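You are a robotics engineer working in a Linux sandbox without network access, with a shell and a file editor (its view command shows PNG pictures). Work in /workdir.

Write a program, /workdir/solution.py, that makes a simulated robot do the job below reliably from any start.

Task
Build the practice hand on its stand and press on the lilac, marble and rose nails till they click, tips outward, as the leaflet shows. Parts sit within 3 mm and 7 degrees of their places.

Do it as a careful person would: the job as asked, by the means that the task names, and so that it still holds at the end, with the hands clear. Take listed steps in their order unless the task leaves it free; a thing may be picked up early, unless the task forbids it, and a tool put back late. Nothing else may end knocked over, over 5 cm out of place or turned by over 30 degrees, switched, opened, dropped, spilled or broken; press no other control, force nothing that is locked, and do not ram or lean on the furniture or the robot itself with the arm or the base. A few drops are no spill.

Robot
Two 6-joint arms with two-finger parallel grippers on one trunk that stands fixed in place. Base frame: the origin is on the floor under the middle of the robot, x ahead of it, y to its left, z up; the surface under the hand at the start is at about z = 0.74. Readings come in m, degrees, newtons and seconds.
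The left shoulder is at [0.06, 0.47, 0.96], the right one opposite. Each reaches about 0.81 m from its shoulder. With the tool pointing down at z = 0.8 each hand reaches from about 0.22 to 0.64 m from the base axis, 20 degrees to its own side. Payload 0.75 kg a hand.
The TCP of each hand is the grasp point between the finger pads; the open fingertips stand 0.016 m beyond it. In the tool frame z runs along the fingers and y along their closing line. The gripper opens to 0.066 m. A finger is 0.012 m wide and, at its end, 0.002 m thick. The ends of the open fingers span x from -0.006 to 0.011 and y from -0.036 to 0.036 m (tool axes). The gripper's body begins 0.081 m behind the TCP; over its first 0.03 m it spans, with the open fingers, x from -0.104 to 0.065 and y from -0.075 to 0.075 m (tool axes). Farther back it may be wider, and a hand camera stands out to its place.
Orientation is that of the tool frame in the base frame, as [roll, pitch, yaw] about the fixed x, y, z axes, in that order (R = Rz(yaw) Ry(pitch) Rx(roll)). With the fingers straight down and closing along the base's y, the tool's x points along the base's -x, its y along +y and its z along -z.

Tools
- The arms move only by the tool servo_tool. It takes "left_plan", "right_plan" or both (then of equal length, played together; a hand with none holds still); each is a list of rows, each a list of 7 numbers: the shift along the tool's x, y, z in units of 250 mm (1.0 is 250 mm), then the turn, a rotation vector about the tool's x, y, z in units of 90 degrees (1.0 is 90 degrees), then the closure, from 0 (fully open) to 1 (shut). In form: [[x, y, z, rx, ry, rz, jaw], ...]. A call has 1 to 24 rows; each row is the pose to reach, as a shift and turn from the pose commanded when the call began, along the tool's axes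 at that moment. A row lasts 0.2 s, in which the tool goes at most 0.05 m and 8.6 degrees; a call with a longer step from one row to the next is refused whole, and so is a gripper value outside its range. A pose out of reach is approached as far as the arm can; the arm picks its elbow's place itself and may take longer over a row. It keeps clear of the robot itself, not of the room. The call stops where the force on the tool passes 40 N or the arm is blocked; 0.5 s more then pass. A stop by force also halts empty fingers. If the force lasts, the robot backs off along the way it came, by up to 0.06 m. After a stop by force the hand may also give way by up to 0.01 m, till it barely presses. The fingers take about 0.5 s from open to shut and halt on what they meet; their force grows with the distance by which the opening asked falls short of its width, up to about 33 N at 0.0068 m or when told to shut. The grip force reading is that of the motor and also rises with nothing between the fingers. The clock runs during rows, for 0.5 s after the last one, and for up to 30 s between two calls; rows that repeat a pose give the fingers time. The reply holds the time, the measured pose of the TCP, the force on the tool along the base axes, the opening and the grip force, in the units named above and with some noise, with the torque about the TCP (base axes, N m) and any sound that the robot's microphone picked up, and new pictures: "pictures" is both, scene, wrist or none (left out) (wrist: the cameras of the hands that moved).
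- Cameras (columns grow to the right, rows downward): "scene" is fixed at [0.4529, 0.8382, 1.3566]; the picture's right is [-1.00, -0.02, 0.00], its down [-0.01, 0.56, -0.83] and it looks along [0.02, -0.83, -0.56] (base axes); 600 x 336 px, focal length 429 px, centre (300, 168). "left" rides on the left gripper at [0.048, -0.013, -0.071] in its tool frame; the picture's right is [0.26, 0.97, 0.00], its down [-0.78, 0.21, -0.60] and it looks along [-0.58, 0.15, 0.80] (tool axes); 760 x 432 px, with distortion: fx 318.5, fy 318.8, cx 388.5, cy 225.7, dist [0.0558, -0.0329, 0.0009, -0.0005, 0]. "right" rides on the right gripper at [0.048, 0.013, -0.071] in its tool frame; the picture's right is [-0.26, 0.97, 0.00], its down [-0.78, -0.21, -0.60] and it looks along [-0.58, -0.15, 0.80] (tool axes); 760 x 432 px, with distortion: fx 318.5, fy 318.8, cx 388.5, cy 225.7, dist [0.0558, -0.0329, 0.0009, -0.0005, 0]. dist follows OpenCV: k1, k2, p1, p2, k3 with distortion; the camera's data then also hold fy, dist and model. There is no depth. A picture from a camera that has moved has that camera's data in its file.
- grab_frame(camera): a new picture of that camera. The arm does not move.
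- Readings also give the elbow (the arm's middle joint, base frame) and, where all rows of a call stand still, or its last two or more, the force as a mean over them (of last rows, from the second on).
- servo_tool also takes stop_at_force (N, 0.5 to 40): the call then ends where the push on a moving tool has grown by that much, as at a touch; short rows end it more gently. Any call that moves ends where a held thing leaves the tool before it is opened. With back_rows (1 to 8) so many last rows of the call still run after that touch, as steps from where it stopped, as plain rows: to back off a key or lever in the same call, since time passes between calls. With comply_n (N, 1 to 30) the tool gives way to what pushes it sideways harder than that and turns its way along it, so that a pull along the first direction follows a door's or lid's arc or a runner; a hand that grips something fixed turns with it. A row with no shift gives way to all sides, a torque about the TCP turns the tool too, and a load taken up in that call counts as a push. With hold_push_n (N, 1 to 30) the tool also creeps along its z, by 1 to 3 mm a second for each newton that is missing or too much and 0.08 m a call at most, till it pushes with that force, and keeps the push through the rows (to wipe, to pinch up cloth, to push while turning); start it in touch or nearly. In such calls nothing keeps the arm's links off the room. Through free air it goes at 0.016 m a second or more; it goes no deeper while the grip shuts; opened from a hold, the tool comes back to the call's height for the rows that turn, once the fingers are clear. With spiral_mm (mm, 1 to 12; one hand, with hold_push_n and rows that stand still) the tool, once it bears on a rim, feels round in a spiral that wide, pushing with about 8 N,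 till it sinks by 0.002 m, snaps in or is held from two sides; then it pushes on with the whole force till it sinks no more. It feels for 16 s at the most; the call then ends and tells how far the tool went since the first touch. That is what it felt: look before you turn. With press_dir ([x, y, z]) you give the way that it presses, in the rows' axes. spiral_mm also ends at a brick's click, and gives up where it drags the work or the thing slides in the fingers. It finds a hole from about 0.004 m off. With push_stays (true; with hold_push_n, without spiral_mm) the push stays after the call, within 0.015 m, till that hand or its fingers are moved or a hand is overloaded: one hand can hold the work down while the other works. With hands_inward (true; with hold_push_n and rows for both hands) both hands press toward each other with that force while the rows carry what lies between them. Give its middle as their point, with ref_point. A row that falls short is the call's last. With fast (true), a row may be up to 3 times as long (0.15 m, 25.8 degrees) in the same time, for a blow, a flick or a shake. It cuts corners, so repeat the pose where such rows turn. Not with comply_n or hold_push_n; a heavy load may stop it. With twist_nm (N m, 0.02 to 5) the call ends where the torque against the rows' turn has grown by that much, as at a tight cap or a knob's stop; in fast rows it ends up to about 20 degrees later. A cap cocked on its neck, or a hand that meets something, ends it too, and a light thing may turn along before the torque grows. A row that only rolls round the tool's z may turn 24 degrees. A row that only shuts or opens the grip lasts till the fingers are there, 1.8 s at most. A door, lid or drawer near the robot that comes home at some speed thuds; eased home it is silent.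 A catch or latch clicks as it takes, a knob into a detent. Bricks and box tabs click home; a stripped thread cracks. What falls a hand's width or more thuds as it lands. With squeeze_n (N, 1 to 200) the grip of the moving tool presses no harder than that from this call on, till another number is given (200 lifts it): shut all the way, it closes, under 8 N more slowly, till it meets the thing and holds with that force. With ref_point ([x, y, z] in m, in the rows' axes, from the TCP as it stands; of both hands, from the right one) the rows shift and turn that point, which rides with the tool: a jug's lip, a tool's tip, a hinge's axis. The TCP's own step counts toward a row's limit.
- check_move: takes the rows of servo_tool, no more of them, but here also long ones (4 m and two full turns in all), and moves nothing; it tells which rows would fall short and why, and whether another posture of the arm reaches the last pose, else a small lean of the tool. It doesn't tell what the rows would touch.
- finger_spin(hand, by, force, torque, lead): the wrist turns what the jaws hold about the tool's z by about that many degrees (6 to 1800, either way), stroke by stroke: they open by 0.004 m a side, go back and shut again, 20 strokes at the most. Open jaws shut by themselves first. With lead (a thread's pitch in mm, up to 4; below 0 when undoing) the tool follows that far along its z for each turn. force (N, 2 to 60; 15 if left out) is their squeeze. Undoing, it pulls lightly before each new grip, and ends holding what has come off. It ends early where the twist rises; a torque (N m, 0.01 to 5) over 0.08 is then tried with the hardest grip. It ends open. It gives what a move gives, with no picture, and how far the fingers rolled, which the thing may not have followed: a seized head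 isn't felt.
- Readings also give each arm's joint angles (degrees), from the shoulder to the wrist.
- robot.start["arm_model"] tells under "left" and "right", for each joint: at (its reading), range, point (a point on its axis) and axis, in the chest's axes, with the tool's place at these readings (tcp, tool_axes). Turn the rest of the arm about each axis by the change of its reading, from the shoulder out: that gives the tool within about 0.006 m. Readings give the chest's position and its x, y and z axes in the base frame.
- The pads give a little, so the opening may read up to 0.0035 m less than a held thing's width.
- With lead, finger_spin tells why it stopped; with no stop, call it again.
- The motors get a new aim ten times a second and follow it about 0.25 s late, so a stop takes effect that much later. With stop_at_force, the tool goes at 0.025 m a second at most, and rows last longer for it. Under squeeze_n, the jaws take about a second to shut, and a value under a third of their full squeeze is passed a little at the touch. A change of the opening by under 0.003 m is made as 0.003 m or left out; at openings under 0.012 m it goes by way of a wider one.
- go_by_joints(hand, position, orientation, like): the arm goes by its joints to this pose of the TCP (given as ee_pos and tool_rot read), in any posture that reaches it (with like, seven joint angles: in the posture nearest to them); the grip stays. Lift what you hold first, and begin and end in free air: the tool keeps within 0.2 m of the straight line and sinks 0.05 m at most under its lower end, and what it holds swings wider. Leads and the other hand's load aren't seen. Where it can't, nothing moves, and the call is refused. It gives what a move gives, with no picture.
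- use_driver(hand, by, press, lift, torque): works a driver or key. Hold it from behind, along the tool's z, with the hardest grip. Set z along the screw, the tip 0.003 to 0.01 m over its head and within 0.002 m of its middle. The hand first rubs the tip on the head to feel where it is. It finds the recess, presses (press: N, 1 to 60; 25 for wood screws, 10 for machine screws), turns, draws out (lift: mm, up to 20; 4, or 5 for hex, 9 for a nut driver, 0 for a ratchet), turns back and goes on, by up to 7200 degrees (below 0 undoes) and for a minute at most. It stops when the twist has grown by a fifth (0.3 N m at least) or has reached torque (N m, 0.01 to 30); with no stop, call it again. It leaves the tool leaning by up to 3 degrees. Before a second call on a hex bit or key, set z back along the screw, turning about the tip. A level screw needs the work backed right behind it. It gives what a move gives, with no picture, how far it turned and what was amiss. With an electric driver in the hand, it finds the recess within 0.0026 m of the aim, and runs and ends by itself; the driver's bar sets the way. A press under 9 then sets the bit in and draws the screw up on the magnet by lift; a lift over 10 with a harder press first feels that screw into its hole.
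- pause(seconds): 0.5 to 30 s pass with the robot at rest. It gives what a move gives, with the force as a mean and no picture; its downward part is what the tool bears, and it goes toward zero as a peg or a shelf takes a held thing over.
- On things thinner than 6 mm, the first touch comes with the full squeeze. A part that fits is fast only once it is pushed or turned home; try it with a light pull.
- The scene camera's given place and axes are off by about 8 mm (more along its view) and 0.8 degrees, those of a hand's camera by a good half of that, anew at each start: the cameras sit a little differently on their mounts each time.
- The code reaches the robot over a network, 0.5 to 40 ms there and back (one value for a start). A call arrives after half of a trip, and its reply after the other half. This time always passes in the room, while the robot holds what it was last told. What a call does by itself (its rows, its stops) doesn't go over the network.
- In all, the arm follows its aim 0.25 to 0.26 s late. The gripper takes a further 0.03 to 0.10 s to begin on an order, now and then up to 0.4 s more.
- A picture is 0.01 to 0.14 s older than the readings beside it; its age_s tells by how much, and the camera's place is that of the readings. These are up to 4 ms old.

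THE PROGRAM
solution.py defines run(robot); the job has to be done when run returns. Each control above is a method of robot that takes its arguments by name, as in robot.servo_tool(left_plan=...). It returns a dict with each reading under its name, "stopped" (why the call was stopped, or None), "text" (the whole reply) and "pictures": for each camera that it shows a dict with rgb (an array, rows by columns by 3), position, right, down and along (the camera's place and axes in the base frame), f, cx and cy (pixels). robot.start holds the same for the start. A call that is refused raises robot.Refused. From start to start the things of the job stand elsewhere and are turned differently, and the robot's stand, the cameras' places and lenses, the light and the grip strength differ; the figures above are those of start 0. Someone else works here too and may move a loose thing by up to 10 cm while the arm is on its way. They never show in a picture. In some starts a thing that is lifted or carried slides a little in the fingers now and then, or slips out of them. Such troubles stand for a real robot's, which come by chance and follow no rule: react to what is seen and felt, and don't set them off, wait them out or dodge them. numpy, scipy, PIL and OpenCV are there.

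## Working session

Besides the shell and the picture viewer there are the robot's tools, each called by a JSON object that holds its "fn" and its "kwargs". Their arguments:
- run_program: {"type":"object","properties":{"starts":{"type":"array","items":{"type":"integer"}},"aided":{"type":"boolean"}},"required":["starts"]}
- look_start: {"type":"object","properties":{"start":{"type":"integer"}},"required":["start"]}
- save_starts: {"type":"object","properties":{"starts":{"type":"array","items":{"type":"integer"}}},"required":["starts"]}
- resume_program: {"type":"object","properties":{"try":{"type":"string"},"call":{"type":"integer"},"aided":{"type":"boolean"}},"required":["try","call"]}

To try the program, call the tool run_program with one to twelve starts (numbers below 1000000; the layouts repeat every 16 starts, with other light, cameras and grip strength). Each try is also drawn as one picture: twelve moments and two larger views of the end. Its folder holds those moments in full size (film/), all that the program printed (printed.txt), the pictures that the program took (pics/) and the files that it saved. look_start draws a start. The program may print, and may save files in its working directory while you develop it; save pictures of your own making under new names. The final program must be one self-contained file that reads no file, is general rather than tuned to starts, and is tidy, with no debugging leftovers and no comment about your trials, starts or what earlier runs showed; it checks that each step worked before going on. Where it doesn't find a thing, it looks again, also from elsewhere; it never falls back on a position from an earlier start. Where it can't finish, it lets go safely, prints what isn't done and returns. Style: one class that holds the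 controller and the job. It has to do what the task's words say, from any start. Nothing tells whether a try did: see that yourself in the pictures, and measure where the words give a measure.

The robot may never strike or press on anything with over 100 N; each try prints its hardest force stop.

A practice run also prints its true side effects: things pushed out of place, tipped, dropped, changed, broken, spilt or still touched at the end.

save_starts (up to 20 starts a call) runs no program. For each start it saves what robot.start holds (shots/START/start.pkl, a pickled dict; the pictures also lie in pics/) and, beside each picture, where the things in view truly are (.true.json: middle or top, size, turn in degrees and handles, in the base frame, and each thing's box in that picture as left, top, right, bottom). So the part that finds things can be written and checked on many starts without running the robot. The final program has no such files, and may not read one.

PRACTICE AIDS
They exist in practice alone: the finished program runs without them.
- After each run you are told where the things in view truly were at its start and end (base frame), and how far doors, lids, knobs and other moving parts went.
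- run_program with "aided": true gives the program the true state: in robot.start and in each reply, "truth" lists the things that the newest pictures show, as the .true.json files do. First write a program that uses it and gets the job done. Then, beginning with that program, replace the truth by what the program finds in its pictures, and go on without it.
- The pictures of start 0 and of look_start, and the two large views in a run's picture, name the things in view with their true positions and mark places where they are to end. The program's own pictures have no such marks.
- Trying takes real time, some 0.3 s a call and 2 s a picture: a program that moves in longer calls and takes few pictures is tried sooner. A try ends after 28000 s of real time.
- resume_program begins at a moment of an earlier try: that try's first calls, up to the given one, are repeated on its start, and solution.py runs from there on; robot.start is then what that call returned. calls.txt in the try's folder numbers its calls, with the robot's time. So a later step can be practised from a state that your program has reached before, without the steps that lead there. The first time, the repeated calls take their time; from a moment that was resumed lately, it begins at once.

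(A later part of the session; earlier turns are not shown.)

{"fn": "run_program", "kwargs": {"starts": [185,186,187,189,190,191,192,193,194,195,196,197], "aided": true}}

```text
start 185: the program ran to its end; ended at 1704 s after 841 calls; force stops 1, the hardest at 40 N; side effects: none; picture: runs/095_start185/film.png
truly, at the start (base frame, m): hand stand middle [0.499, 0.011, 0.759], turned -82.0 degrees; purple cradle bar middle [0.334, 0.222, 0.756], turned -131.0 degrees; practice palm middle [0.502, 0.222, 0.758], turned 3.0 degrees; long practice finger middle [0.482, -0.14, 0.754], turned -90.0 degrees; practice thumb middle [0.496, -0.18, 0.755], turned -90.0 degrees; medium practice finger middle [0.58, -0.246, 0.748], turned 31.0 degrees; short practice finger middle [0.495, -0.26, 0.754], turned -90.0 degrees; medium practice finger middle [0.487, -0.3, 0.754], turned -90.0 degrees; marble nail middle [0.372, -0.14, 0.76], turned -90.0 degrees; lilac nail middle [0.372, -0.18, 0.76], turned -90.0 degrees; rose nail middle [0.372, -0.22, 0.76], turned -90.0 degrees; marble nail middle [0.372, -0.26, 0.76], turned -90.0 degrees; lilac nail middle [0.372, -0.3, 0.76], turned -90.0 degrees; finger board middle [0.445, -0.22, 0.749], turned -90.0 degrees; palm board middle [0.425, 0.225, 0.743], turned -97.0 degrees
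truly, at the end (base frame, m): hand stand middle [0.457, 0.033, 0.759], turned -81.0 degrees; purple cradle bar middle [0.39, 0.033, 0.76], turned -81.0 degrees; practice palm middle [0.483, 0.042, 0.776], turned -81.0 degrees; long practice finger middle [0.387, 0.018, 0.775], turned -75.0 degrees; practice thumb middle [0.462, -0.018, 0.775], turned -29.0 degrees; medium practice finger middle [0.389, 0.047, 0.775], turned -87.0 degrees; short practice finger middle [0.399, 0.073, 0.775], turned -101.0 degrees; medium practice finger middle [0.403, -0.007, 0.775], turned -61.0 degrees; marble nail middle [0.342, 0.006, 0.78], turned -73.0 degrees; lilac nail middle [0.367, -0.027, 0.78], turned -61.0 degrees; rose nail middle [0.446, -0.047, 0.78], turned -27.0 degrees; marble nail middle [0.347, 0.045, 0.78], turned -89.0 degrees; lilac nail middle [0.366, 0.08, 0.781], turned -100.0 degrees; palm board middle [0.424, 0.226, 0.743], turned -96.0 degrees; finger board middle [0.445, -0.22, 0.749], turned -90.0 degrees
index finger: the medium finger is not where it was
little nail: the left hand was stopped
little nail: the lilac nail is not where it was
little nail: the lilac nail is not where it was
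The hand is built and all five nails have clicked.

start 186: the program ran to its end; ended at 1585 s after 775 calls; force stops 0; side effects: none; picture: runs/095_start186/film.png
truly, at the start (base frame, m): hand stand middle [0.443, 0.072, 0.759], turned -90.0 degrees; purple cradle bar middle [0.283, 0.195, 0.754], turned 81.0 degrees; practice palm middle [0.467, 0.245, 0.758], turned 2.0 degrees; long practice finger middle [0.409, -0.076, 0.754], turned -110.0 degrees; practice thumb middle [0.446, -0.13, 0.755], turned -90.0 degrees; medium practice finger middle [0.44, -0.172, 0.754], turned 93.0 degrees; short practice finger middle [0.445, -0.21, 0.754], turned -90.0 degrees; medium practice finger middle [0.437, -0.25, 0.754], turned -90.0 degrees; marble nail middle [0.322, -0.09, 0.76], turned -90.0 degrees; lilac nail middle [0.322, -0.13, 0.76], turned -90.0 degrees; rose nail middle [0.322, -0.17, 0.76], turned -90.0 degrees; marble nail middle [0.322, -0.21, 0.76], turned -90.0 degrees; lilac nail middle [0.322, -0.25, 0.76], turned -90.0 degrees; finger board middle [0.395, -0.17, 0.749], turned -90.0 degrees; palm board middle [0.41, 0.275, 0.743], turned -90.0 degrees; leaflet middle [0.741, 0.113, 0.873], turned -98.0 degrees
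truly, at the end (base frame, m): hand stand middle [0.443, 0.072, 0.759], turned -90.0 degrees; purple cradle bar middle [0.377, 0.082, 0.76], turned -90.0 degrees; practice palm middle [0.471, 0.076, 0.776], turned -90.0 degrees; long practice finger middle [0.373, 0.067, 0.775], turned -84.0 degrees; practice thumb middle [0.44, 0.019, 0.775], turned -39.0 degrees; medium practice finger middle [0.385, 0.04, 0.775], turned -70.0 degrees; short practice finger middle [0.393, 0.119, 0.775], turned -111.0 degrees; medium practice finger middle [0.378, 0.096, 0.775], turned -98.0 degrees; marble nail middle [0.326, 0.062, 0.78], turned -84.0 degrees; lilac nail middle [0.346, 0.026, 0.78], turned -72.0 degrees; rose nail middle [0.42, -0.006, 0.78], turned -40.0 degrees; marble nail middle [0.337, 0.102, 0.78], turned -97.0 degrees; lilac nail middle [0.361, 0.131, 0.781], turned -112.0 degrees; palm board middle [0.41, 0.275, 0.743], turned -90.0 degrees; finger board middle [0.395, -0.17, 0.749], turned -90.0 degrees
The hand is built and all five nails have clicked.

start 187: the program ran to its end; ended at 1541 s after 755 calls; force stops 0; side effects: none; picture: runs/095_start187/film.png
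truly, at the start (base frame, m): hand stand middle [0.519, 0.012, 0.759], turned -95.0 degrees; purple cradle bar middle [0.327, 0.221, 0.756], turned 72.0 degrees; practice palm middle [0.487, 0.257, 0.758], turned 125.0 degrees; long practice finger middle [0.583, -0.231, 0.748], turned -30.0 degrees; practice thumb middle [0.473, -0.125, 0.755], turned -72.0 degrees; medium practice finger middle [0.487, -0.22, 0.754], turned -90.0 degrees; short practice finger middle [0.495, -0.26, 0.754], turned -90.0 degrees; medium practice finger middle [0.461, -0.34, 0.751], turned -125.0 degrees; marble nail middle [0.372, -0.14, 0.76], turned -90.0 degrees; lilac nail middle [0.372, -0.18, 0.76], turned -90.0 degrees; rose nail middle [0.372, -0.22, 0.76], turned -90.0 degrees; marble nail middle [0.372, -0.26, 0.76], turned -90.0 degrees; lilac nail middle [0.372, -0.3, 0.76], turned -90.0 degrees; palm board middle [0.413, 0.238, 0.743], turned -81.0 degrees; finger board middle [0.445, -0.22, 0.749], turned -90.0 degrees; leaflet middle [0.768, 0.011, 0.873], turned -97.0 degrees
truly, at the end (base frame, m): hand stand middle [0.462, 0.041, 0.759], turned -95.0 degrees; purple cradle bar middle [0.398, 0.056, 0.76], turned -95.0 degrees; practice palm middle [0.49, 0.043, 0.776], turned -94.0 degrees; long practice finger middle [0.392, 0.042, 0.775], turned -89.0 degrees; practice thumb middle [0.455, -0.011, 0.775], turned -43.0 degrees; medium practice finger middle [0.402, 0.014, 0.775], turned -75.0 degrees; short practice finger middle [0.415, 0.093, 0.775], turned -115.0 degrees; medium practice finger middle [0.4, 0.07, 0.775], turned -103.0 degrees; marble nail middle [0.345, 0.041, 0.78], turned -90.0 degrees; lilac nail middle [0.361, 0.003, 0.78], turned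 -73.0 degrees; rose nail middle [0.433, -0.035, 0.78], turned -44.0 degrees; marble nail middle [0.359, 0.079, 0.78], turned -102.0 degrees; lilac nail middle [0.385, 0.107, 0.781], turned -113.0 degrees; palm board middle [0.413, 0.238, 0.743], turned -81.0 degrees; finger board middle [0.445, -0.22, 0.749], turned -90.0 degrees
The hand is built and all five nails have clicked.

start 189: the program ran to its end; ended at 1701 s after 824 calls; force stops 0; side effects: none; picture: runs/095_start189/film.png
truly, at the start (base frame, m): hand stand middle [0.488, 0.0, 0.759], turned -94.0 degrees; purple cradle bar middle [0.349, 0.245, 0.756], turned -165.0 degrees; practice palm middle [0.516, 0.219, 0.758], turned 4.0 degrees; long practice finger middle [0.482, -0.14, 0.754], turned -90.0 degrees; practice thumb middle [0.496, -0.18, 0.755], turned -90.0 degrees; medium practice finger middle [0.444, -0.234, 0.754], turned -118.0 degrees; short practice finger middle [0.581, -0.29, 0.748], turned 37.0 degrees; medium practice finger middle [0.467, -0.316, 0.754], turned -96.0 degrees; marble nail middle [0.372, -0.14, 0.76], turned -90.0 degrees; lilac nail middle [0.372, -0.18, 0.76], turned -90.0 degrees; rose nail middle [0.372, -0.22, 0.76], turned -90.0 degrees; marble nail middle [0.372, -0.26, 0.76], turned -90.0 degrees; lilac nail middle [0.372, -0.3, 0.76], turned -90.0 degrees; finger board middle [0.445, -0.22, 0.749], turned -90.0 degrees; palm board middle [0.465, 0.251, 0.743], turned -88.0 degrees
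truly, at the end (base frame, m): hand stand middle [0.471, 0.025, 0.759], turned -97.0 degrees; purple cradle bar middle [0.406, 0.042, 0.76], turned -97.0 degrees; practice palm middle [0.498, 0.027, 0.776], turned -97.0 degrees; long practice finger middle [0.4, 0.029, 0.775], turned -90.0 degrees; practice thumb middle [0.462, -0.026, 0.775], turned -44.0 degrees; medium practice finger middle [0.409, 0.001, 0.775], turned -76.0 degrees; short practice finger middle [0.425, 0.079, 0.775], turned -116.0 degrees; medium practice finger middle [0.409, 0.057, 0.775], turned -104.0 degrees; marble nail middle [0.354, 0.029, 0.78], turned -89.0 degrees; lilac nail middle [0.368, -0.009, 0.78], turned -77.0 degrees; rose nail middle [0.439, -0.05, 0.78], turned -42.0 degrees; marble nail middle [0.368, 0.067, 0.78], turned -103.0 degrees; lilac nail middle [0.394, 0.094, 0.781], turned -115.0 degrees; palm board middle [0.465, 0.251, 0.743], turned -88.0 degrees; finger board middle [0.445, -0.22, 0.749], turned -90.0 degrees
index finger: the medium finger is not where it was
little finger: the little finger does not sit in its place
The hand is built and all five nails have clicked.

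start 190: the program ran to its end; ended at 1526 s after 751 calls; force stops 0; side effects: none; picture: runs/095_start190/film.png
truly, at the start (base frame, m): hand stand middle [0.509, 0.003, 0.759], turned -85.0 degrees; purple cradle bar middle [0.326, 0.15, 0.755], turned 72.0 degrees; practice palm middle [0.484, 0.202, 0.758], turned -149.0 degrees; long practice finger middle [0.482, -0.14, 0.754], turned -90.0 degrees; practice thumb middle [0.447, -0.2, 0.755], turned -126.0 degrees; medium practice finger middle [0.58, -0.19, 0.748], turned 178.0 degrees; short practice finger middle [0.495, -0.26, 0.754], turned -90.0 degrees; medium practice finger middle [0.487, -0.3, 0.754], turned -90.0 degrees; marble nail middle [0.372, -0.14, 0.76], turned -90.0 degrees; lilac nail middle [0.372, -0.18, 0.76], turned -90.0 degrees; rose nail middle [0.372, -0.22, 0.76], turned -90.0 degrees; marble nail middle [0.372, -0.26, 0.76], turned -90.0 degrees; lilac nail middle [0.372, -0.3, 0.76], turned -90.0 degrees; finger board middle [0.445, -0.22, 0.749], turned -90.0 degrees; palm board middle [0.438, 0.224, 0.743], turned -105.0 degrees
truly, at the end (base frame, m): hand stand middle [0.465, 0.029, 0.759], turned -83.0 degrees; purple cradle bar middle [0.398, 0.032, 0.76], turned -83.0 degrees; practice palm middle [0.492, 0.036, 0.776], turned -83.0 degrees; long practice finger middle [0.395, 0.017, 0.775], turned -78.0 degrees; practice thumb middle [0.468, -0.024, 0.775], turned -31.0 degrees; medium practice finger middle [0.397, 0.046, 0.775], turned -92.0 degrees; short practice finger middle [0.408, 0.07, 0.775], turned -102.0 degrees; medium practice finger middle [0.409, -0.009, 0.775], turned -64.0 degrees; marble nail middle [0.349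, 0.007, 0.78], turned -76.0 degrees; lilac nail middle [0.371, -0.028, 0.78], turned -63.0 degrees; rose nail middle [0.451, -0.052, 0.78], turned -31.0 degrees; marble nail middle [0.355, 0.047, 0.78], turned -92.0 degrees; lilac nail middle [0.375, 0.077, 0.781], turned -104.0 degrees; palm board middle [0.435, 0.23, 0.743], turned -104.0 degrees; finger board middle [0.445, -0.22, 0.749], turned -90.0 degrees
cradle bar: the cradle bar slipped out
The hand is built and all five nails have clicked.

start 191: the program ran to its end; ended at 1807 s after 855 calls; force stops 0; side effects: none; picture: runs/095_start191/film.png
truly, at the start (base frame, m): hand stand middle [0.479, 0.081, 0.759], turned -93.0 degrees; purple cradle bar middle [0.37, 0.303, 0.756], turned -90.0 degrees; practice palm middle [0.482, 0.302, 0.758], turned -90.0 degrees; long practice finger middle [0.482, -0.09, 0.754], turned -90.0 degrees; practice thumb middle [0.496, -0.13, 0.755], turned -90.0 degrees; medium practice finger middle [0.487, -0.17, 0.754], turned -90.0 degrees; short practice finger middle [0.588, -0.223, 0.748], turned -57.0 degrees; medium practice finger middle [0.487, -0.25, 0.754], turned -90.0 degrees; marble nail middle [0.372, -0.09, 0.76], turned -90.0 degrees; lilac nail middle [0.372, -0.13, 0.76], turned -90.0 degrees; rose nail middle [0.372, -0.17, 0.76], turned -90.0 degrees; marble nail middle [0.372, -0.21, 0.76], turned -90.0 degrees; lilac nail middle [0.372, -0.25, 0.76], turned -90.0 degrees; finger board middle [0.445, -0.17, 0.749], turned -90.0 degrees; palm board middle [0.448, 0.302, 0.743], turned -90.0 degrees
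truly, at the end (base frame, m): hand stand middle [0.48, 0.082, 0.759], turned -93.0 degrees; purple cradle bar middle [0.415, 0.096, 0.76], turned -93.0 degrees; practice palm middle [0.507, 0.084, 0.776], turned -94.0 degrees; long practice finger middle [0.409, 0.082, 0.775], turned -88.0 degrees; practice thumb middle [0.472, 0.029, 0.775], turned -44.0 degrees; medium practice finger middle [0.419, 0.054, 0.775], turned -73.0 degrees; short practice finger middle [0.432, 0.134, 0.775], turned -115.0 degrees; medium practice finger middle [0.417, 0.11, 0.775], turned -101.0 degrees; marble nail middle [0.376, 0.118, 0.78], turned -100.0 degrees; lilac nail middle [0.379, 0.042, 0.78], turned -73.0 degrees; rose nail middle [0.45, 0.006, 0.78], turned -40.0 degrees; marble nail middle [0.362, 0.081, 0.78], turned -86.0 degrees; lilac nail middle [0.402, 0.148, 0.781], turned -115.0 degrees; palm board middle [0.448, 0.302, 0.743], turned -90.0 degrees; finger board middle [0.445, -0.17, 0.749], turned -90.0 degrees
palm: the palm slipped out
middle finger: the middle finger does not sit in its place
The hand is built and all five nails have clicked.

start 192: the program ran to its end; ended at 1432 s after 711 calls; force stops 0; side effects: none; picture: runs/095_start192/film.png
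truly, at the start (base frame, m): hand stand middle [0.452, 0.057, 0.759], turned -85.0 degrees; purple cradle bar middle [0.325, 0.247, 0.756], turned 74.0 degrees; practice palm middle [0.491, 0.302, 0.758], turned -57.0 degrees; long practice finger middle [0.432, -0.09, 0.754], turned -90.0 degrees; practice thumb middle [0.446, -0.13, 0.755], turned -90.0 degrees; medium practice finger middle [0.437, -0.17, 0.754], turned -90.0 degrees; short practice finger middle [0.445, -0.21, 0.754], turned -90.0 degrees; medium practice finger middle [0.402, -0.284, 0.748], turned 91.0 degrees; marble nail middle [0.322, -0.09, 0.76], turned -90.0 degrees; lilac nail middle [0.322, -0.13, 0.76], turned -90.0 degrees; rose nail middle [0.322, -0.17, 0.76], turned -90.0 degrees; marble nail middle [0.322, -0.21, 0.76], turned -90.0 degrees; lilac nail middle [0.322, -0.25, 0.76], turned -90.0 degrees; finger board middle [0.395, -0.17, 0.749], turned -90.0 degrees; palm board middle [0.416, 0.277, 0.743], turned -89.0 degrees
truly, at the end (base frame, m): hand stand middle [0.453, 0.057, 0.759], turned -85.0 degrees; purple cradle bar middle [0.387, 0.06, 0.76], turned -84.0 degrees; practice palm middle [0.48, 0.064, 0.776], turned -84.0 degrees; long practice finger middle [0.384, 0.046, 0.775], turned -79.0 degrees; practice thumb middle [0.455, 0.004, 0.775], turned -33.0 degrees; medium practice finger middle [0.397, 0.02, 0.775], turned -65.0 degrees; short practice finger middle [0.397, 0.1, 0.775], turned -105.0 degrees; medium practice finger middle [0.386, 0.075, 0.775], turned -92.0 degrees; marble nail middle [0.338, 0.038, 0.78], turned -80.0 degrees; lilac nail middle [0.359, 0.002, 0.78], turned -64.0 degrees; rose nail middle [0.436, -0.023, 0.78], turned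 -33.0 degrees; marble nail middle [0.344, 0.076, 0.78], turned -91.0 degrees; lilac nail middle [0.365, 0.108, 0.781], turned -104.0 degrees; palm board middle [0.416, 0.277, 0.743], turned -89.0 degrees; finger board middle [0.395, -0.171, 0.749], turned -90.0 degrees
The hand is built and all five nails have clicked.

start 193: the program ran to its end; ended at 1738 s after 842 calls; force stops 1, the hardest at 46 N; side effects: none; picture: runs/095_start193/film.png
truly, at the start (base frame, m): hand stand middle [0.483, 0.049, 0.759], turned -92.0 degrees; purple cradle bar middle [0.336, 0.3, 0.755], turned -45.0 degrees; practice palm middle [0.515, 0.258, 0.758], turned -154.0 degrees; long practice finger middle [0.585, -0.119, 0.748], turned 170.0 degrees; practice thumb middle [0.496, -0.13, 0.755], turned -90.0 degrees; medium practice finger middle [0.487, -0.17, 0.754], turned -90.0 degrees; short practice finger middle [0.495, -0.21, 0.754], turned -90.0 degrees; medium practice finger middle [0.47, -0.302, 0.748], turned 121.0 degrees; marble nail middle [0.372, -0.09, 0.76], turned -90.0 degrees; lilac nail middle [0.372, -0.13, 0.76], turned -90.0 degrees; rose nail middle [0.372, -0.17, 0.76], turned -90.0 degrees; finger board middle [0.445, -0.17, 0.749], turned -90.0 degrees; palm board middle [0.46, 0.275, 0.743], turned -90.0 degrees
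truly, at the end (base frame, m): hand stand middle [0.453, 0.071, 0.759], turned -92.0 degrees; purple cradle bar middle [0.388, 0.082, 0.76], turned -91.0 degrees; practice palm middle [0.481, 0.074, 0.776], turned -92.0 degrees; long practice finger middle [0.383, 0.068, 0.775], turned -85.0 degrees; practice thumb middle [0.45, 0.019, 0.775], turned -40.0 degrees; medium practice finger middle [0.394, 0.041, 0.775], turned -71.0 degrees; short practice finger middle [0.404, 0.121, 0.775], turned -113.0 degrees; medium practice finger middle [0.389, 0.097, 0.775], turned -99.0 degrees; marble nail middle [0.337, 0.064, 0.78], turned -84.0 degrees; lilac nail middle [0.355, 0.028, 0.78], turned -69.0 degrees; rose nail middle [0.429, -0.006, 0.78], turned -40.0 degrees; marble nail middle [0.348, 0.103, 0.78], turned -97.0 degrees; lilac nail middle [0.373, 0.135, 0.781], turned -113.0 degrees; palm board middle [0.46, 0.275, 0.743], turned -90.0 degrees; finger board middle [0.445, -0.17, 0.749], turned -90.0 degrees
middle nail: the right hand was stopped
The hand is built and all five nails have clicked.

start 194: the program ran to its end; ended at 1834 s after 884 calls; force stops 0; side effects: none; picture: runs/095_start194/film.png
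truly, at the start (base frame, m): hand stand middle [0.55, 0.071, 0.759], turned -92.0 degrees; purple cradle bar middle [0.384, 0.28, 0.753], turned -105.0 degrees; practice palm middle [0.539, 0.275, 0.758], turned 76.0 degrees; long practice finger middle [0.517, -0.045, 0.748], turned 148.0 degrees; practice thumb middle [0.546, -0.13, 0.755], turned -90.0 degrees; medium practice finger middle [0.537, -0.17, 0.754], turned -90.0 degrees; short practice finger middle [0.652, -0.221, 0.748], turned 4.0 degrees; medium practice finger middle [0.524, -0.209, 0.754], turned -77.0 degrees; marble nail middle [0.422, -0.09, 0.76], turned -90.0 degrees; lilac nail middle [0.422, -0.13, 0.76], turned -90.0 degrees; rose nail middle [0.422, -0.17, 0.76], turned -90.0 degrees; marble nail middle [0.422, -0.21, 0.76], turned -90.0 degrees; lilac nail middle [0.422, -0.25, 0.76], turned -90.0 degrees; finger board middle [0.495, -0.17, 0.749], turned -90.0 degrees; palm board middle [0.52, 0.303, 0.743], turned -108.0 degrees
truly, at the end (base frame, m): hand stand middle [0.513, 0.102, 0.759], turned -89.0 degrees; purple cradle bar middle [0.446, 0.111, 0.76], turned -89.0 degrees; practice palm middle [0.539, 0.107, 0.776], turned -89.0 degrees; long practice finger middle [0.442, 0.096, 0.775], turned -82.0 degrees; practice thumb middle [0.511, 0.05, 0.775], turned -37.0 degrees; medium practice finger middle [0.453, 0.069, 0.775], turned -69.0 degrees; short practice finger middle [0.46, 0.149, 0.775], turned -108.0 degrees; medium practice finger middle [0.447, 0.125, 0.775], turned -95.0 degrees; marble nail middle [0.396, 0.09, 0.78], turned -79.0 degrees; lilac nail middle [0.414, 0.054, 0.78], turned -68.0 degrees; rose nail middle [0.491, 0.024, 0.78], turned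 -37.0 degrees; marble nail middle [0.405, 0.128, 0.78], turned -93.0 degrees; lilac nail middle [0.427, 0.159, 0.781], turned -105.0 degrees; palm board middle [0.52, 0.304, 0.743], turned -107.0 degrees; finger board middle [0.495, -0.17, 0.749], turned -90.0 degrees
middle finger: the long finger is not where it was
thumb: the right hand does not get to its place
thumb: the thumb cannot be fitted as it lies in the jaws
The hand is built and all five nails have clicked.

start 195: the program ran to its end; ended at 1941 s after 944 calls; force stops 0; side effects: none; picture: runs/095_start195/film.png
truly, at the start (base frame, m): hand stand middle [0.476, 0.068, 0.759], turned -87.0 degrees; purple cradle bar middle [0.286, 0.204, 0.754], turned 105.0 degrees; practice palm middle [0.493, 0.277, 0.758], turned -16.0 degrees; long practice finger middle [0.432, -0.09, 0.754], turned -90.0 degrees; practice thumb middle [0.446, -0.13, 0.755], turned -90.0 degrees; medium practice finger middle [0.437, -0.17, 0.754], turned -90.0 degrees; short practice finger middle [0.449, -0.211, 0.754], turned 77.0 degrees; medium practice finger middle [0.433, -0.299, 0.749], turned -53.0 degrees; marble nail middle [0.322, -0.09, 0.76], turned -90.0 degrees; lilac nail middle [0.322, -0.13, 0.76], turned -90.0 degrees; rose nail middle [0.322, -0.17, 0.76], turned -90.0 degrees; marble nail middle [0.322, -0.21, 0.76], turned -90.0 degrees; lilac nail middle [0.322, -0.25, 0.76], turned -90.0 degrees; finger board middle [0.395, -0.17, 0.749], turned -90.0 degrees; palm board middle [0.41, 0.275, 0.743], turned -90.0 degrees; leaflet middle [0.708, 0.04, 0.873], turned -91.0 degrees
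truly, at the end (base frame, m): hand stand middle [0.48, 0.072, 0.759], turned -85.0 degrees; purple cradle bar middle [0.413, 0.076, 0.76], turned -85.0 degrees; practice palm middle [0.507, 0.079, 0.776], turned -85.0 degrees; long practice finger middle [0.41, 0.061, 0.775], turned -78.0 degrees; practice thumb middle [0.48, 0.02, 0.775], turned -35.0 degrees; medium practice finger middle [0.425, 0.035, 0.775], turned -62.0 degrees; short practice finger middle [0.424, 0.117, 0.775], turned -106.0 degrees; medium practice finger middle [0.413, 0.09, 0.775], turned -91.0 degrees; marble nail middle [0.365, 0.051, 0.78], turned -79.0 degrees; lilac nail middle [0.388, 0.015, 0.78], turned -61.0 degrees; rose nail middle [0.461, -0.007, 0.78], turned -35.0 degrees; marble nail middle [0.371, 0.091, 0.78], turned -93.0 degrees; lilac nail middle [0.391, 0.127, 0.781], turned -105.0 degrees; palm board middle [0.41, 0.275, 0.743], turned -90.0 degrees; finger board middle [0.395, -0.17, 0.749], turned -90.0 degrees
thumb: the right hand does not get to its place
thumb: the thumb cannot be fitted as it lies in the jaws
The hand is built and all five nails have clicked.

start 196: the program ran to its end; ended at 2394 s after 1177 calls; force stops 0; side effects: none; picture: runs/095_start196/film.png
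truly, at the start (base frame, m): hand stand middle [0.533, 0.052, 0.759], turned -87.0 degrees; purple cradle bar middle [0.383, 0.266, 0.754], turned 125.0 degrees; practice palm middle [0.591, 0.284, 0.758], turned 144.0 degrees; long practice finger middle [0.501, -0.07, 0.754], turned -90.0 degrees; practice thumb middle [0.546, -0.13, 0.755], turned -90.0 degrees; medium practice finger middle [0.627, -0.169, 0.749], turned 83.0 degrees; short practice finger middle [0.545, -0.21, 0.754], turned -90.0 degrees; medium practice finger middle [0.54, -0.302, 0.748], turned -118.0 degrees; marble nail middle [0.422, -0.09, 0.76], turned -90.0 degrees; lilac nail middle [0.422, -0.13, 0.76], turned -90.0 degrees; rose nail middle [0.422, -0.17, 0.76], turned -90.0 degrees; marble nail middle [0.422, -0.21, 0.76], turned -90.0 degrees; lilac nail middle [0.422, -0.25, 0.76], turned -90.0 degrees; finger board middle [0.495, -0.17, 0.749], turned -90.0 degrees; palm board middle [0.511, 0.281, 0.743], turned -87.0 degrees
truly, at the end (base frame, m): hand stand middle [0.523, 0.049, 0.759], turned -89.0 degrees; purple cradle bar middle [0.457, 0.058, 0.76], turned -89.0 degrees; practice palm middle [0.551, 0.053, 0.776], turned -89.0 degrees; long practice finger middle [0.453, 0.044, 0.775], turned -84.0 degrees; practice thumb middle [0.522, -0.004, 0.775], turned -37.0 degrees; medium practice finger middle [0.458, 0.073, 0.775], turned -98.0 degrees; short practice finger middle [0.472, 0.096, 0.775], turned -109.0 degrees; medium practice finger middle [0.465, 0.016, 0.775], turned -68.0 degrees; marble nail middle [0.407, 0.039, 0.78], turned -78.0 degrees; lilac nail middle [0.426, 0.0, 0.78], turned -70.0 degrees; rose nail middle [0.502, -0.03, 0.78], turned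 -39.0 degrees; marble nail middle [0.416, 0.079, 0.78], turned -95.0 degrees; lilac nail middle [0.44, 0.107, 0.781], turned -109.0 degrees; palm board middle [0.511, 0.281, 0.743], turned -87.0 degrees; finger board middle [0.495, -0.17, 0.749], turned -90.0 degrees
cradle bar: the cradle bar did not go in
cradle bar: the cradle bar did not go in
cradle bar: the cradle bar did not go in
palm: the palm does not sit in its place
index finger: the medium finger is not where it was
The hand is built and all five nails have clicked.

start 197: the program ran to its end; ended at 1776 s after 694 calls; force stops 2, the hardest at 40 N; side effects: none; picture: runs/095_start197/film.png
truly, at the start (base frame, m): hand stand middle [0.472, 0.053, 0.759], turned -84.0 degrees; purple cradle bar middle [0.317, 0.277, 0.756], turned -96.0 degrees; practice palm middle [0.453, 0.287, 0.758], turned 58.0 degrees; long practice finger middle [0.398, -0.089, 0.754], turned -88.0 degrees; practice thumb middle [0.532, -0.146, 0.749], turned 133.0 degrees; medium practice finger middle [0.437, -0.17, 0.754], turned -90.0 degrees; short practice finger middle [0.445, -0.21, 0.754], turned -90.0 degrees; medium practice finger middle [0.396, -0.266, 0.754], turned -113.0 degrees; marble nail middle [0.322, -0.09, 0.76], turned -90.0 degrees; lilac nail middle [0.322, -0.13, 0.76], turned -90.0 degrees; rose nail middle [0.322, -0.17, 0.76], turned -90.0 degrees; marble nail middle [0.322, -0.21, 0.76], turned -90.0 degrees; lilac nail middle [0.322, -0.25, 0.76], turned -90.0 degrees; finger board middle [0.395, -0.17, 0.749], turned -90.0 degrees; palm board middle [0.394, 0.268, 0.743], turned -96.0 degrees
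truly, at the end (base frame, m): hand stand middle [0.518, 0.083, 0.759], turned -80.0 degrees; purple cradle bar middle [0.452, 0.081, 0.76], turned -80.0 degrees; practice palm middle [0.561, 0.055, 0.777], turned -103.0 degrees; long practice finger middle [0.463, 0.063, 0.782], turned -92.0 degrees; practice thumb middle [0.532, -0.146, 0.749], turned 133.0 degrees; medium practice finger middle [0.47, 0.038, 0.776], turned -82.0 degrees; short practice finger middle [0.466, 0.118, 0.771], turned -100.0 degrees; medium practice finger middle [0.452, 0.095, 0.775], turned -86.0 degrees; marble nail middle [0.321, -0.09, 0.76], turned -90.0 degrees; lilac nail middle [0.321, -0.13, 0.76], turned -90.0 degrees; rose nail middle [0.321, -0.17, 0.76], turned -90.0 degrees; marble nail middle [0.321, -0.21, 0.76], turned -90.0 degrees; lilac nail middle [0.321, -0.25, 0.76], turned -90.0 degrees; palm board middle [0.394, 0.268, 0.743], turned -96.0 degrees; finger board middle [0.395, -0.17, 0.749], turned -90.0 degrees
index finger: the index finger did not go in
index finger: out of reach
index finger: the right hand was stopped
index finger: the medium finger is not where it was
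index finger: the right hand was stopped
little finger: the little finger does not sit in its place
palm: the palm is not where it was
palm: the palm is not where it was
palm: the palm is not where it was
palm: the palm is not where it was
palm: the palm is not where it was
palm: the palm is not where it was
palm: the palm is not where it was
palm: the palm is not where it was
palm: the palm is not where it was
palm: the palm is not where it was
palm: the palm is not where it was
palm: the palm is not where it was
the palm could not be put in place
Not done: palm, little finger, thumb, middle nail, ring nail, index nail, little nail, thumb nail
```

```bash
cd /workdir && cat lg.py fl.py show.py | head -60; grep -n "==" runs/095_start197/log.txt | head -40
```

```text
import sys,glob,re
# lg.py RUN [start] [from] [to] : brief log;  'all' shows looks in full
a=[x for x in sys.argv[1:] if x not in('all','mid')];full='all' in sys.argv;mid='mid' in sys.argv
for d in sorted(glob.glob('/workdir/runs/%s*'%a[0])):
    print('#####',d.split('/')[-1]);lo,hi=(int(a[1]),int(a[2])) if len(a)>2 else (0,99999)
    last=None
    for l in open(d+'/log.txt'):
        l=l.rstrip()
        try: n=int(l[:4])
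        except: continue
        if not lo<=n<=hi: continue
        if 'out of reach, appr' in l:
            if last is not None and n-last<45: last=n;continue
            last=n;l=l[:11]+'>> '+l.split('>>')[1].split()[0]+' '+l.split('(row')[1][:80]
        if full: print(l[:260])
        elif mid:
            if '  press ' not in l: print(re.sub(r'look (.) .*?( \| off|$)',r'look \1\2',l)[:150])
        elif re.search(r'!!|>>|shift|set_aside|SLIDE|NUDGE|pass_over',l) and 'heard: snap' not in l: print(l[:130])
    if len(a)<3:
        L=open(d+'/log.txt').read().splitlines();print(L[-1][:60]);print(open(d+'/printed.txt').read().splitlines()[-1][:150])
from dv import *
# fl.py RUN from to : tool path and forces
for c in forces(sys.argv[1]):
    if int(sys.argv[2])<=c.n<=int(sys.argv[3]):
        T=c.tool; print(c.n,c.arm[0],'/'.join(c.who[-4:-1]),apply(T,lowest_corner(T))*1e3,'z',(T[:3,2]*10).round(),'f',np.array(c.f),'w%.0f'%c.w,c.stopped or '')
from dv import *
# show.py run scale cols crop|- n...   overlays after observing
run=glob.glob('/workdir/runs/'+sys.argv[1]+'*')[0];sc=float(sys.argv[2]);crop=None if sys.argv[4]=='-' else tuple(map(int,sys.argv[4].split(',')));ims=[]
F=sorted(glob.glob(run+'/s*.pkl'));num=lambda f:int(f[-8:-4]);raw='raw' in sys.argv;sel=[]
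for a in sys.argv[5:]:
    if a=='raw': continue
    x,_,y=a.partition('-');sel+=[f for f in F if int(x)<=num(f)<=int(y or x)]
for f in sel:
    b,v=replay(f)
    if raw:
        for t in b.things: t.T=None
    else: v.arm.load and b.follow_load(v);b.observe(v);print(num(f),hits(b))
    ims.append(overlay(b,v,sc,crop,tag=str(num(f))))
grid(ims,int(sys.argv[3]))
2:  44  178s == cradle bar failures 0
20:  77  240s == DONE cradle bar [-0.1  0.3  0.2  0.1 -0.4 -0.1]
21:  77  240s == palm failures 0
38: 108  307s == DONE palm [ 0.2 -0.1 -0.  -0.2 -0.3 -0.5]
39: 108  307s == middle finger failures 0
57: 151  407s == DONE middle finger [-0.1 -0.7  0.  -0.1 -0.2 -0.4]
58: 151  407s == index finger failures 0
90: 226  671s == index finger failures 1
110: 270  778s == index finger failures 3
117: 279  819s == index finger failures 4
146: 372 1119s == index finger failures 5
157: 398 1210s == DONE index finger [ 0.2 -0.9  0.2 -0.3  0.1  2.4]
158: 398 1210s == ring finger failures 0
212: 531 1568s == DONE ring finger [-0.4  1.3 -0.  -0.   0.1  0.1]
213: 531 1568s == little finger failures 0
249: 598 1732s == palm failures 0
259: 608 1776s == palm failures 1
268: 616 1806s == palm failures 2
278: 626 1842s == palm failures 3
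288: 635 1874s == palm failures 4
298: 643 1903s == palm failures 5
307: 651 1932s == palm failures 6
314: 656 1948s == palm failures 7
324: 666 1986s == palm failures 8
333: 672 2010s == palm failures 9
342: 680 2038s == palm failures 10
352: 689 2074s == palm failures 11
```

View /workdir/runs/095_start197/film.png

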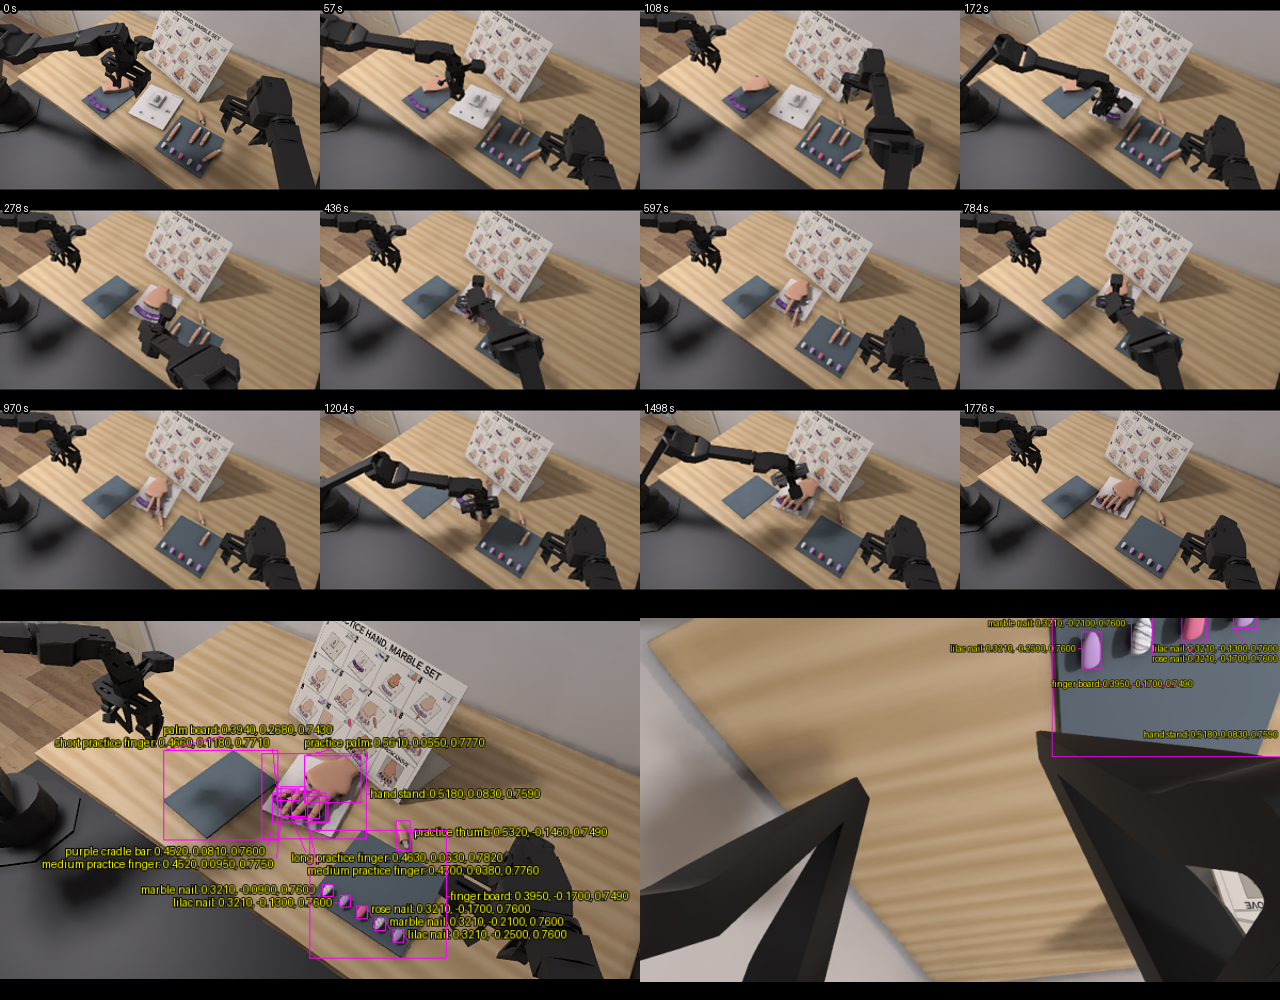

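```bash
cd /workdir && python3 lg.py 095_start197 151 400 mid | cut -c1-170
```

```text
##### 095_start197
 151  407s   look r | off [-0.  -1.  -0.4 -1.  -0.5 -0.5]
 151  407s == DONE middle finger [-0.1 -0.7  0.  -0.1 -0.2 -0.4]
 151  407s == index finger failures 0
 151  441s identify medium finger
 153  449s   look r
 153  451s   is medium finger True
 153  483s grasp medium finger right cost 2 lean 16 at [ 423.8 -276.1  754.1]
 155  490s   look r
 157  493s   look r
 164  499s   width 15.299999999999999 [-0.  -0.8  0.3  1.6 -0.1 -0.1]
 164  499s present
 166  504s   look r
 168  513s   look r | off [  1.5 -28.6  13.1  -1.3  -0.8  -0.4]
 170  519s   look r | off [ -2.5 -19.3   4.8  -0.3  -0.5  -0.1]
 173  524s   aligned  | off [  0.6 -19.6   0.8  -1.8   1.4   1. ]
 177  534s   aligned  | off [ -1.3 -16.7   0.3  -0.7   0.8   0.5]
 179  540s   look r | off [ -0.2 -17.5  -0.2   1.3  -0.4  -0.9]
 181  547s   look r | off [  0.9 -17.8  -0.2   0.2   0.3  -0.2]
 184  555s   aligned  | off [  0.2 -17.9  -0.1   0.3   0.2   0.1]
 188  565s   aligned  | off [  0.2 -15.2   1.7  -0.6   0.6   0.3]
 190  571s   look r | off [ -0.1 -18.2  -0.8   0.2   0.1  -0.8]
 192  578s   look r | off [  0.4 -18.1  -0.8  -0.1  -0.   -0.2]
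 194  583s   aligned  | off [ -0.1 -18.1   0.3   0.8  -1.1  -1.1]
 198  593s   aligned  | off [  1.5 -13.1   2.    0.2   0.2  -0.3]
 200  601s   look r | off [ -0.9 -18.3   0.8   3.2   0.7  -2. ]
 202  607s   look r | off [ -2.  -18.3   1.1   0.6   0.3   0.5]
 212  624s   aligned  | off [  1.  -19.2   1.4  -0.7   1.6   1. ]
 216  633s   aligned  | off [ -0.  -15.5  -1.    0.7  -0.5   0.1]
 218  642s   look r | off [ -0.4 -17.7  -1.2  -0.2  -0.4   0.2]
 220  651s   look r | off [ -0.8 -17.5  -0.9   0.8   0.2  -0.7]
 221  655s   !! in slide_in the index finger did not go in
 221  655s recover
 222  656s review
 226  671s   look l
 226  671s == index finger failures 1
 226  671s present
 228  676s   look r
 231  689s   look r | off [  7.2 -24.8  11.7  -1.1  -0.7  -0. ]
 233  693s   look r | off [  3.1 -18.5   6.5   0.6   0.2  -0.9]
 238  701s   aligned  | off [  0.2 -20.   -0.3   0.2   1.9   1.1]
 242  711s   aligned  | off [  1.2 -13.1  -1.1   0.9  -1.   -0.3]
 244  718s   look r | off [ -0.4 -17.2  -2.3   0.   -0.4   0.5]
 246  725s   look r | off [ -0.8 -17.2  -2.2   0.7   0.4  -0.2]
 256  748s   aligned  | off [  1.7 -18.3  -0.6   0.5  -0.8   0. ]
 260  760s   aligned  | off [ -1.  -12.1  -1.1   1.2  -0.3  -0.7]
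 260  760s   !! in slide_in out of reach
 260  760s recover
 260  760s let_go
 264  766s review
 265  769s    >> stopped in row 5 (right hand): the force on the tool passed its limit at 40 N (the readings are from after the stop); the commanded p
 265  769s   !! in review the right hand was stopped
 265  769s recover
 266  770s review
 270  778s   look l | off [  2.4 -17.   -1.2   1.3  -0.    0.5]
 270  778s == index finger failures 3
 270  784s grasp medium finger right cost 3 lean 34 at [464.5  41.6 773.7]
 274  800s   look r
 274  800s   !! in grasp the medium finger is not where it was
 274  800s recover
 275  803s review
 279  819s   look l
 279  819s == index finger failures 4
 281  832s   look l
 283  844s   look l
 286  854s   look l
 286  861s identify medium finger
 290  873s   look r
 290  874s   is medium finger True
 294  884s   look l
 296  891s   look l
 299  904s   look l
 299  915s grasp medium finger right cost 3 lean 32 at [ 467.  -168.8  754.1]
 303  926s   look r
 305  937s   look r
 313  944s   width 15.6 [ 0.   0.2  0.1  0.7 -0.1 -0.1]
 313  944s present
 315  949s   look r
 317  960s   look r | off [ -2.8 -27.1  17.   -0.2   0.2   0.4]
 319  974s   look r | off [ -1.5 -20.6   7.1  -0.2  -0.3   0.1]
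 330 1000s   aligned  | off [ -0.  -21.2   5.6  -0.4   0.8   1.6]
 336 1013s   aligned  | off [ -0.6 -17.7   5.1   0.5  -1.1  -0.5]
 338 1024s   look r | off [ -2.9 -18.4   4.6  -0.3  -1.   -1.4]
 341 1040s   look r | off [ -2.5 -19.3   5.5   0.1   0.6   0.1]
 357 1078s   aligned  | off [ -1.4 -21.9   4.8  -0.6   0.   -0.3]
 365 1097s   aligned  | off [ -2.4 -18.3   4.6  -0.3  -0.4  -0.2]
 367 1102s    >> stopped in row 6 (right hand): the force on the tool passed its limit at 40 N (the readings are from after the stop); the commanded p
 367 1102s   !! in slide_in the right hand was stopped
 367 1102s recover
 368 1104s review
 372 1119s   look l
 372 1119s == index finger failures 5
 372 1119s present
 374 1126s   look r
 377 1142s   look r | off [ -0.9 -27.8  13.6  -0.3  -0.2   0.2]
 379 1151s   look r | off [ -1.1 -19.6   7.7   0.1   0.5   0. ]
 386 1171s   aligned  | off [ -0.2 -19.7  -0.2   0.3   0.4  -0.9]
 389 1179s   aligned  | off [ -0.3 -15.1   0.1   0.3  -0.1  -0.2]
 391 1186s   look r | off [-0.8 -9.7  0.9  0.4  0.1 -0. ]
 393 1197s   look r | off [-1.2 -0.8  0.5 -0.4 -0.5  0.7]
 393 1197s let_go
 398 1210s   look r | off [ 0.2 -1.4  0.2 -1.2 -0.1  2.3]
 398 1210s == DONE index finger [ 0.2 -0.9  0.2 -0.3  0.1  2.4]
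 398 1210s == ring finger failures 0
```

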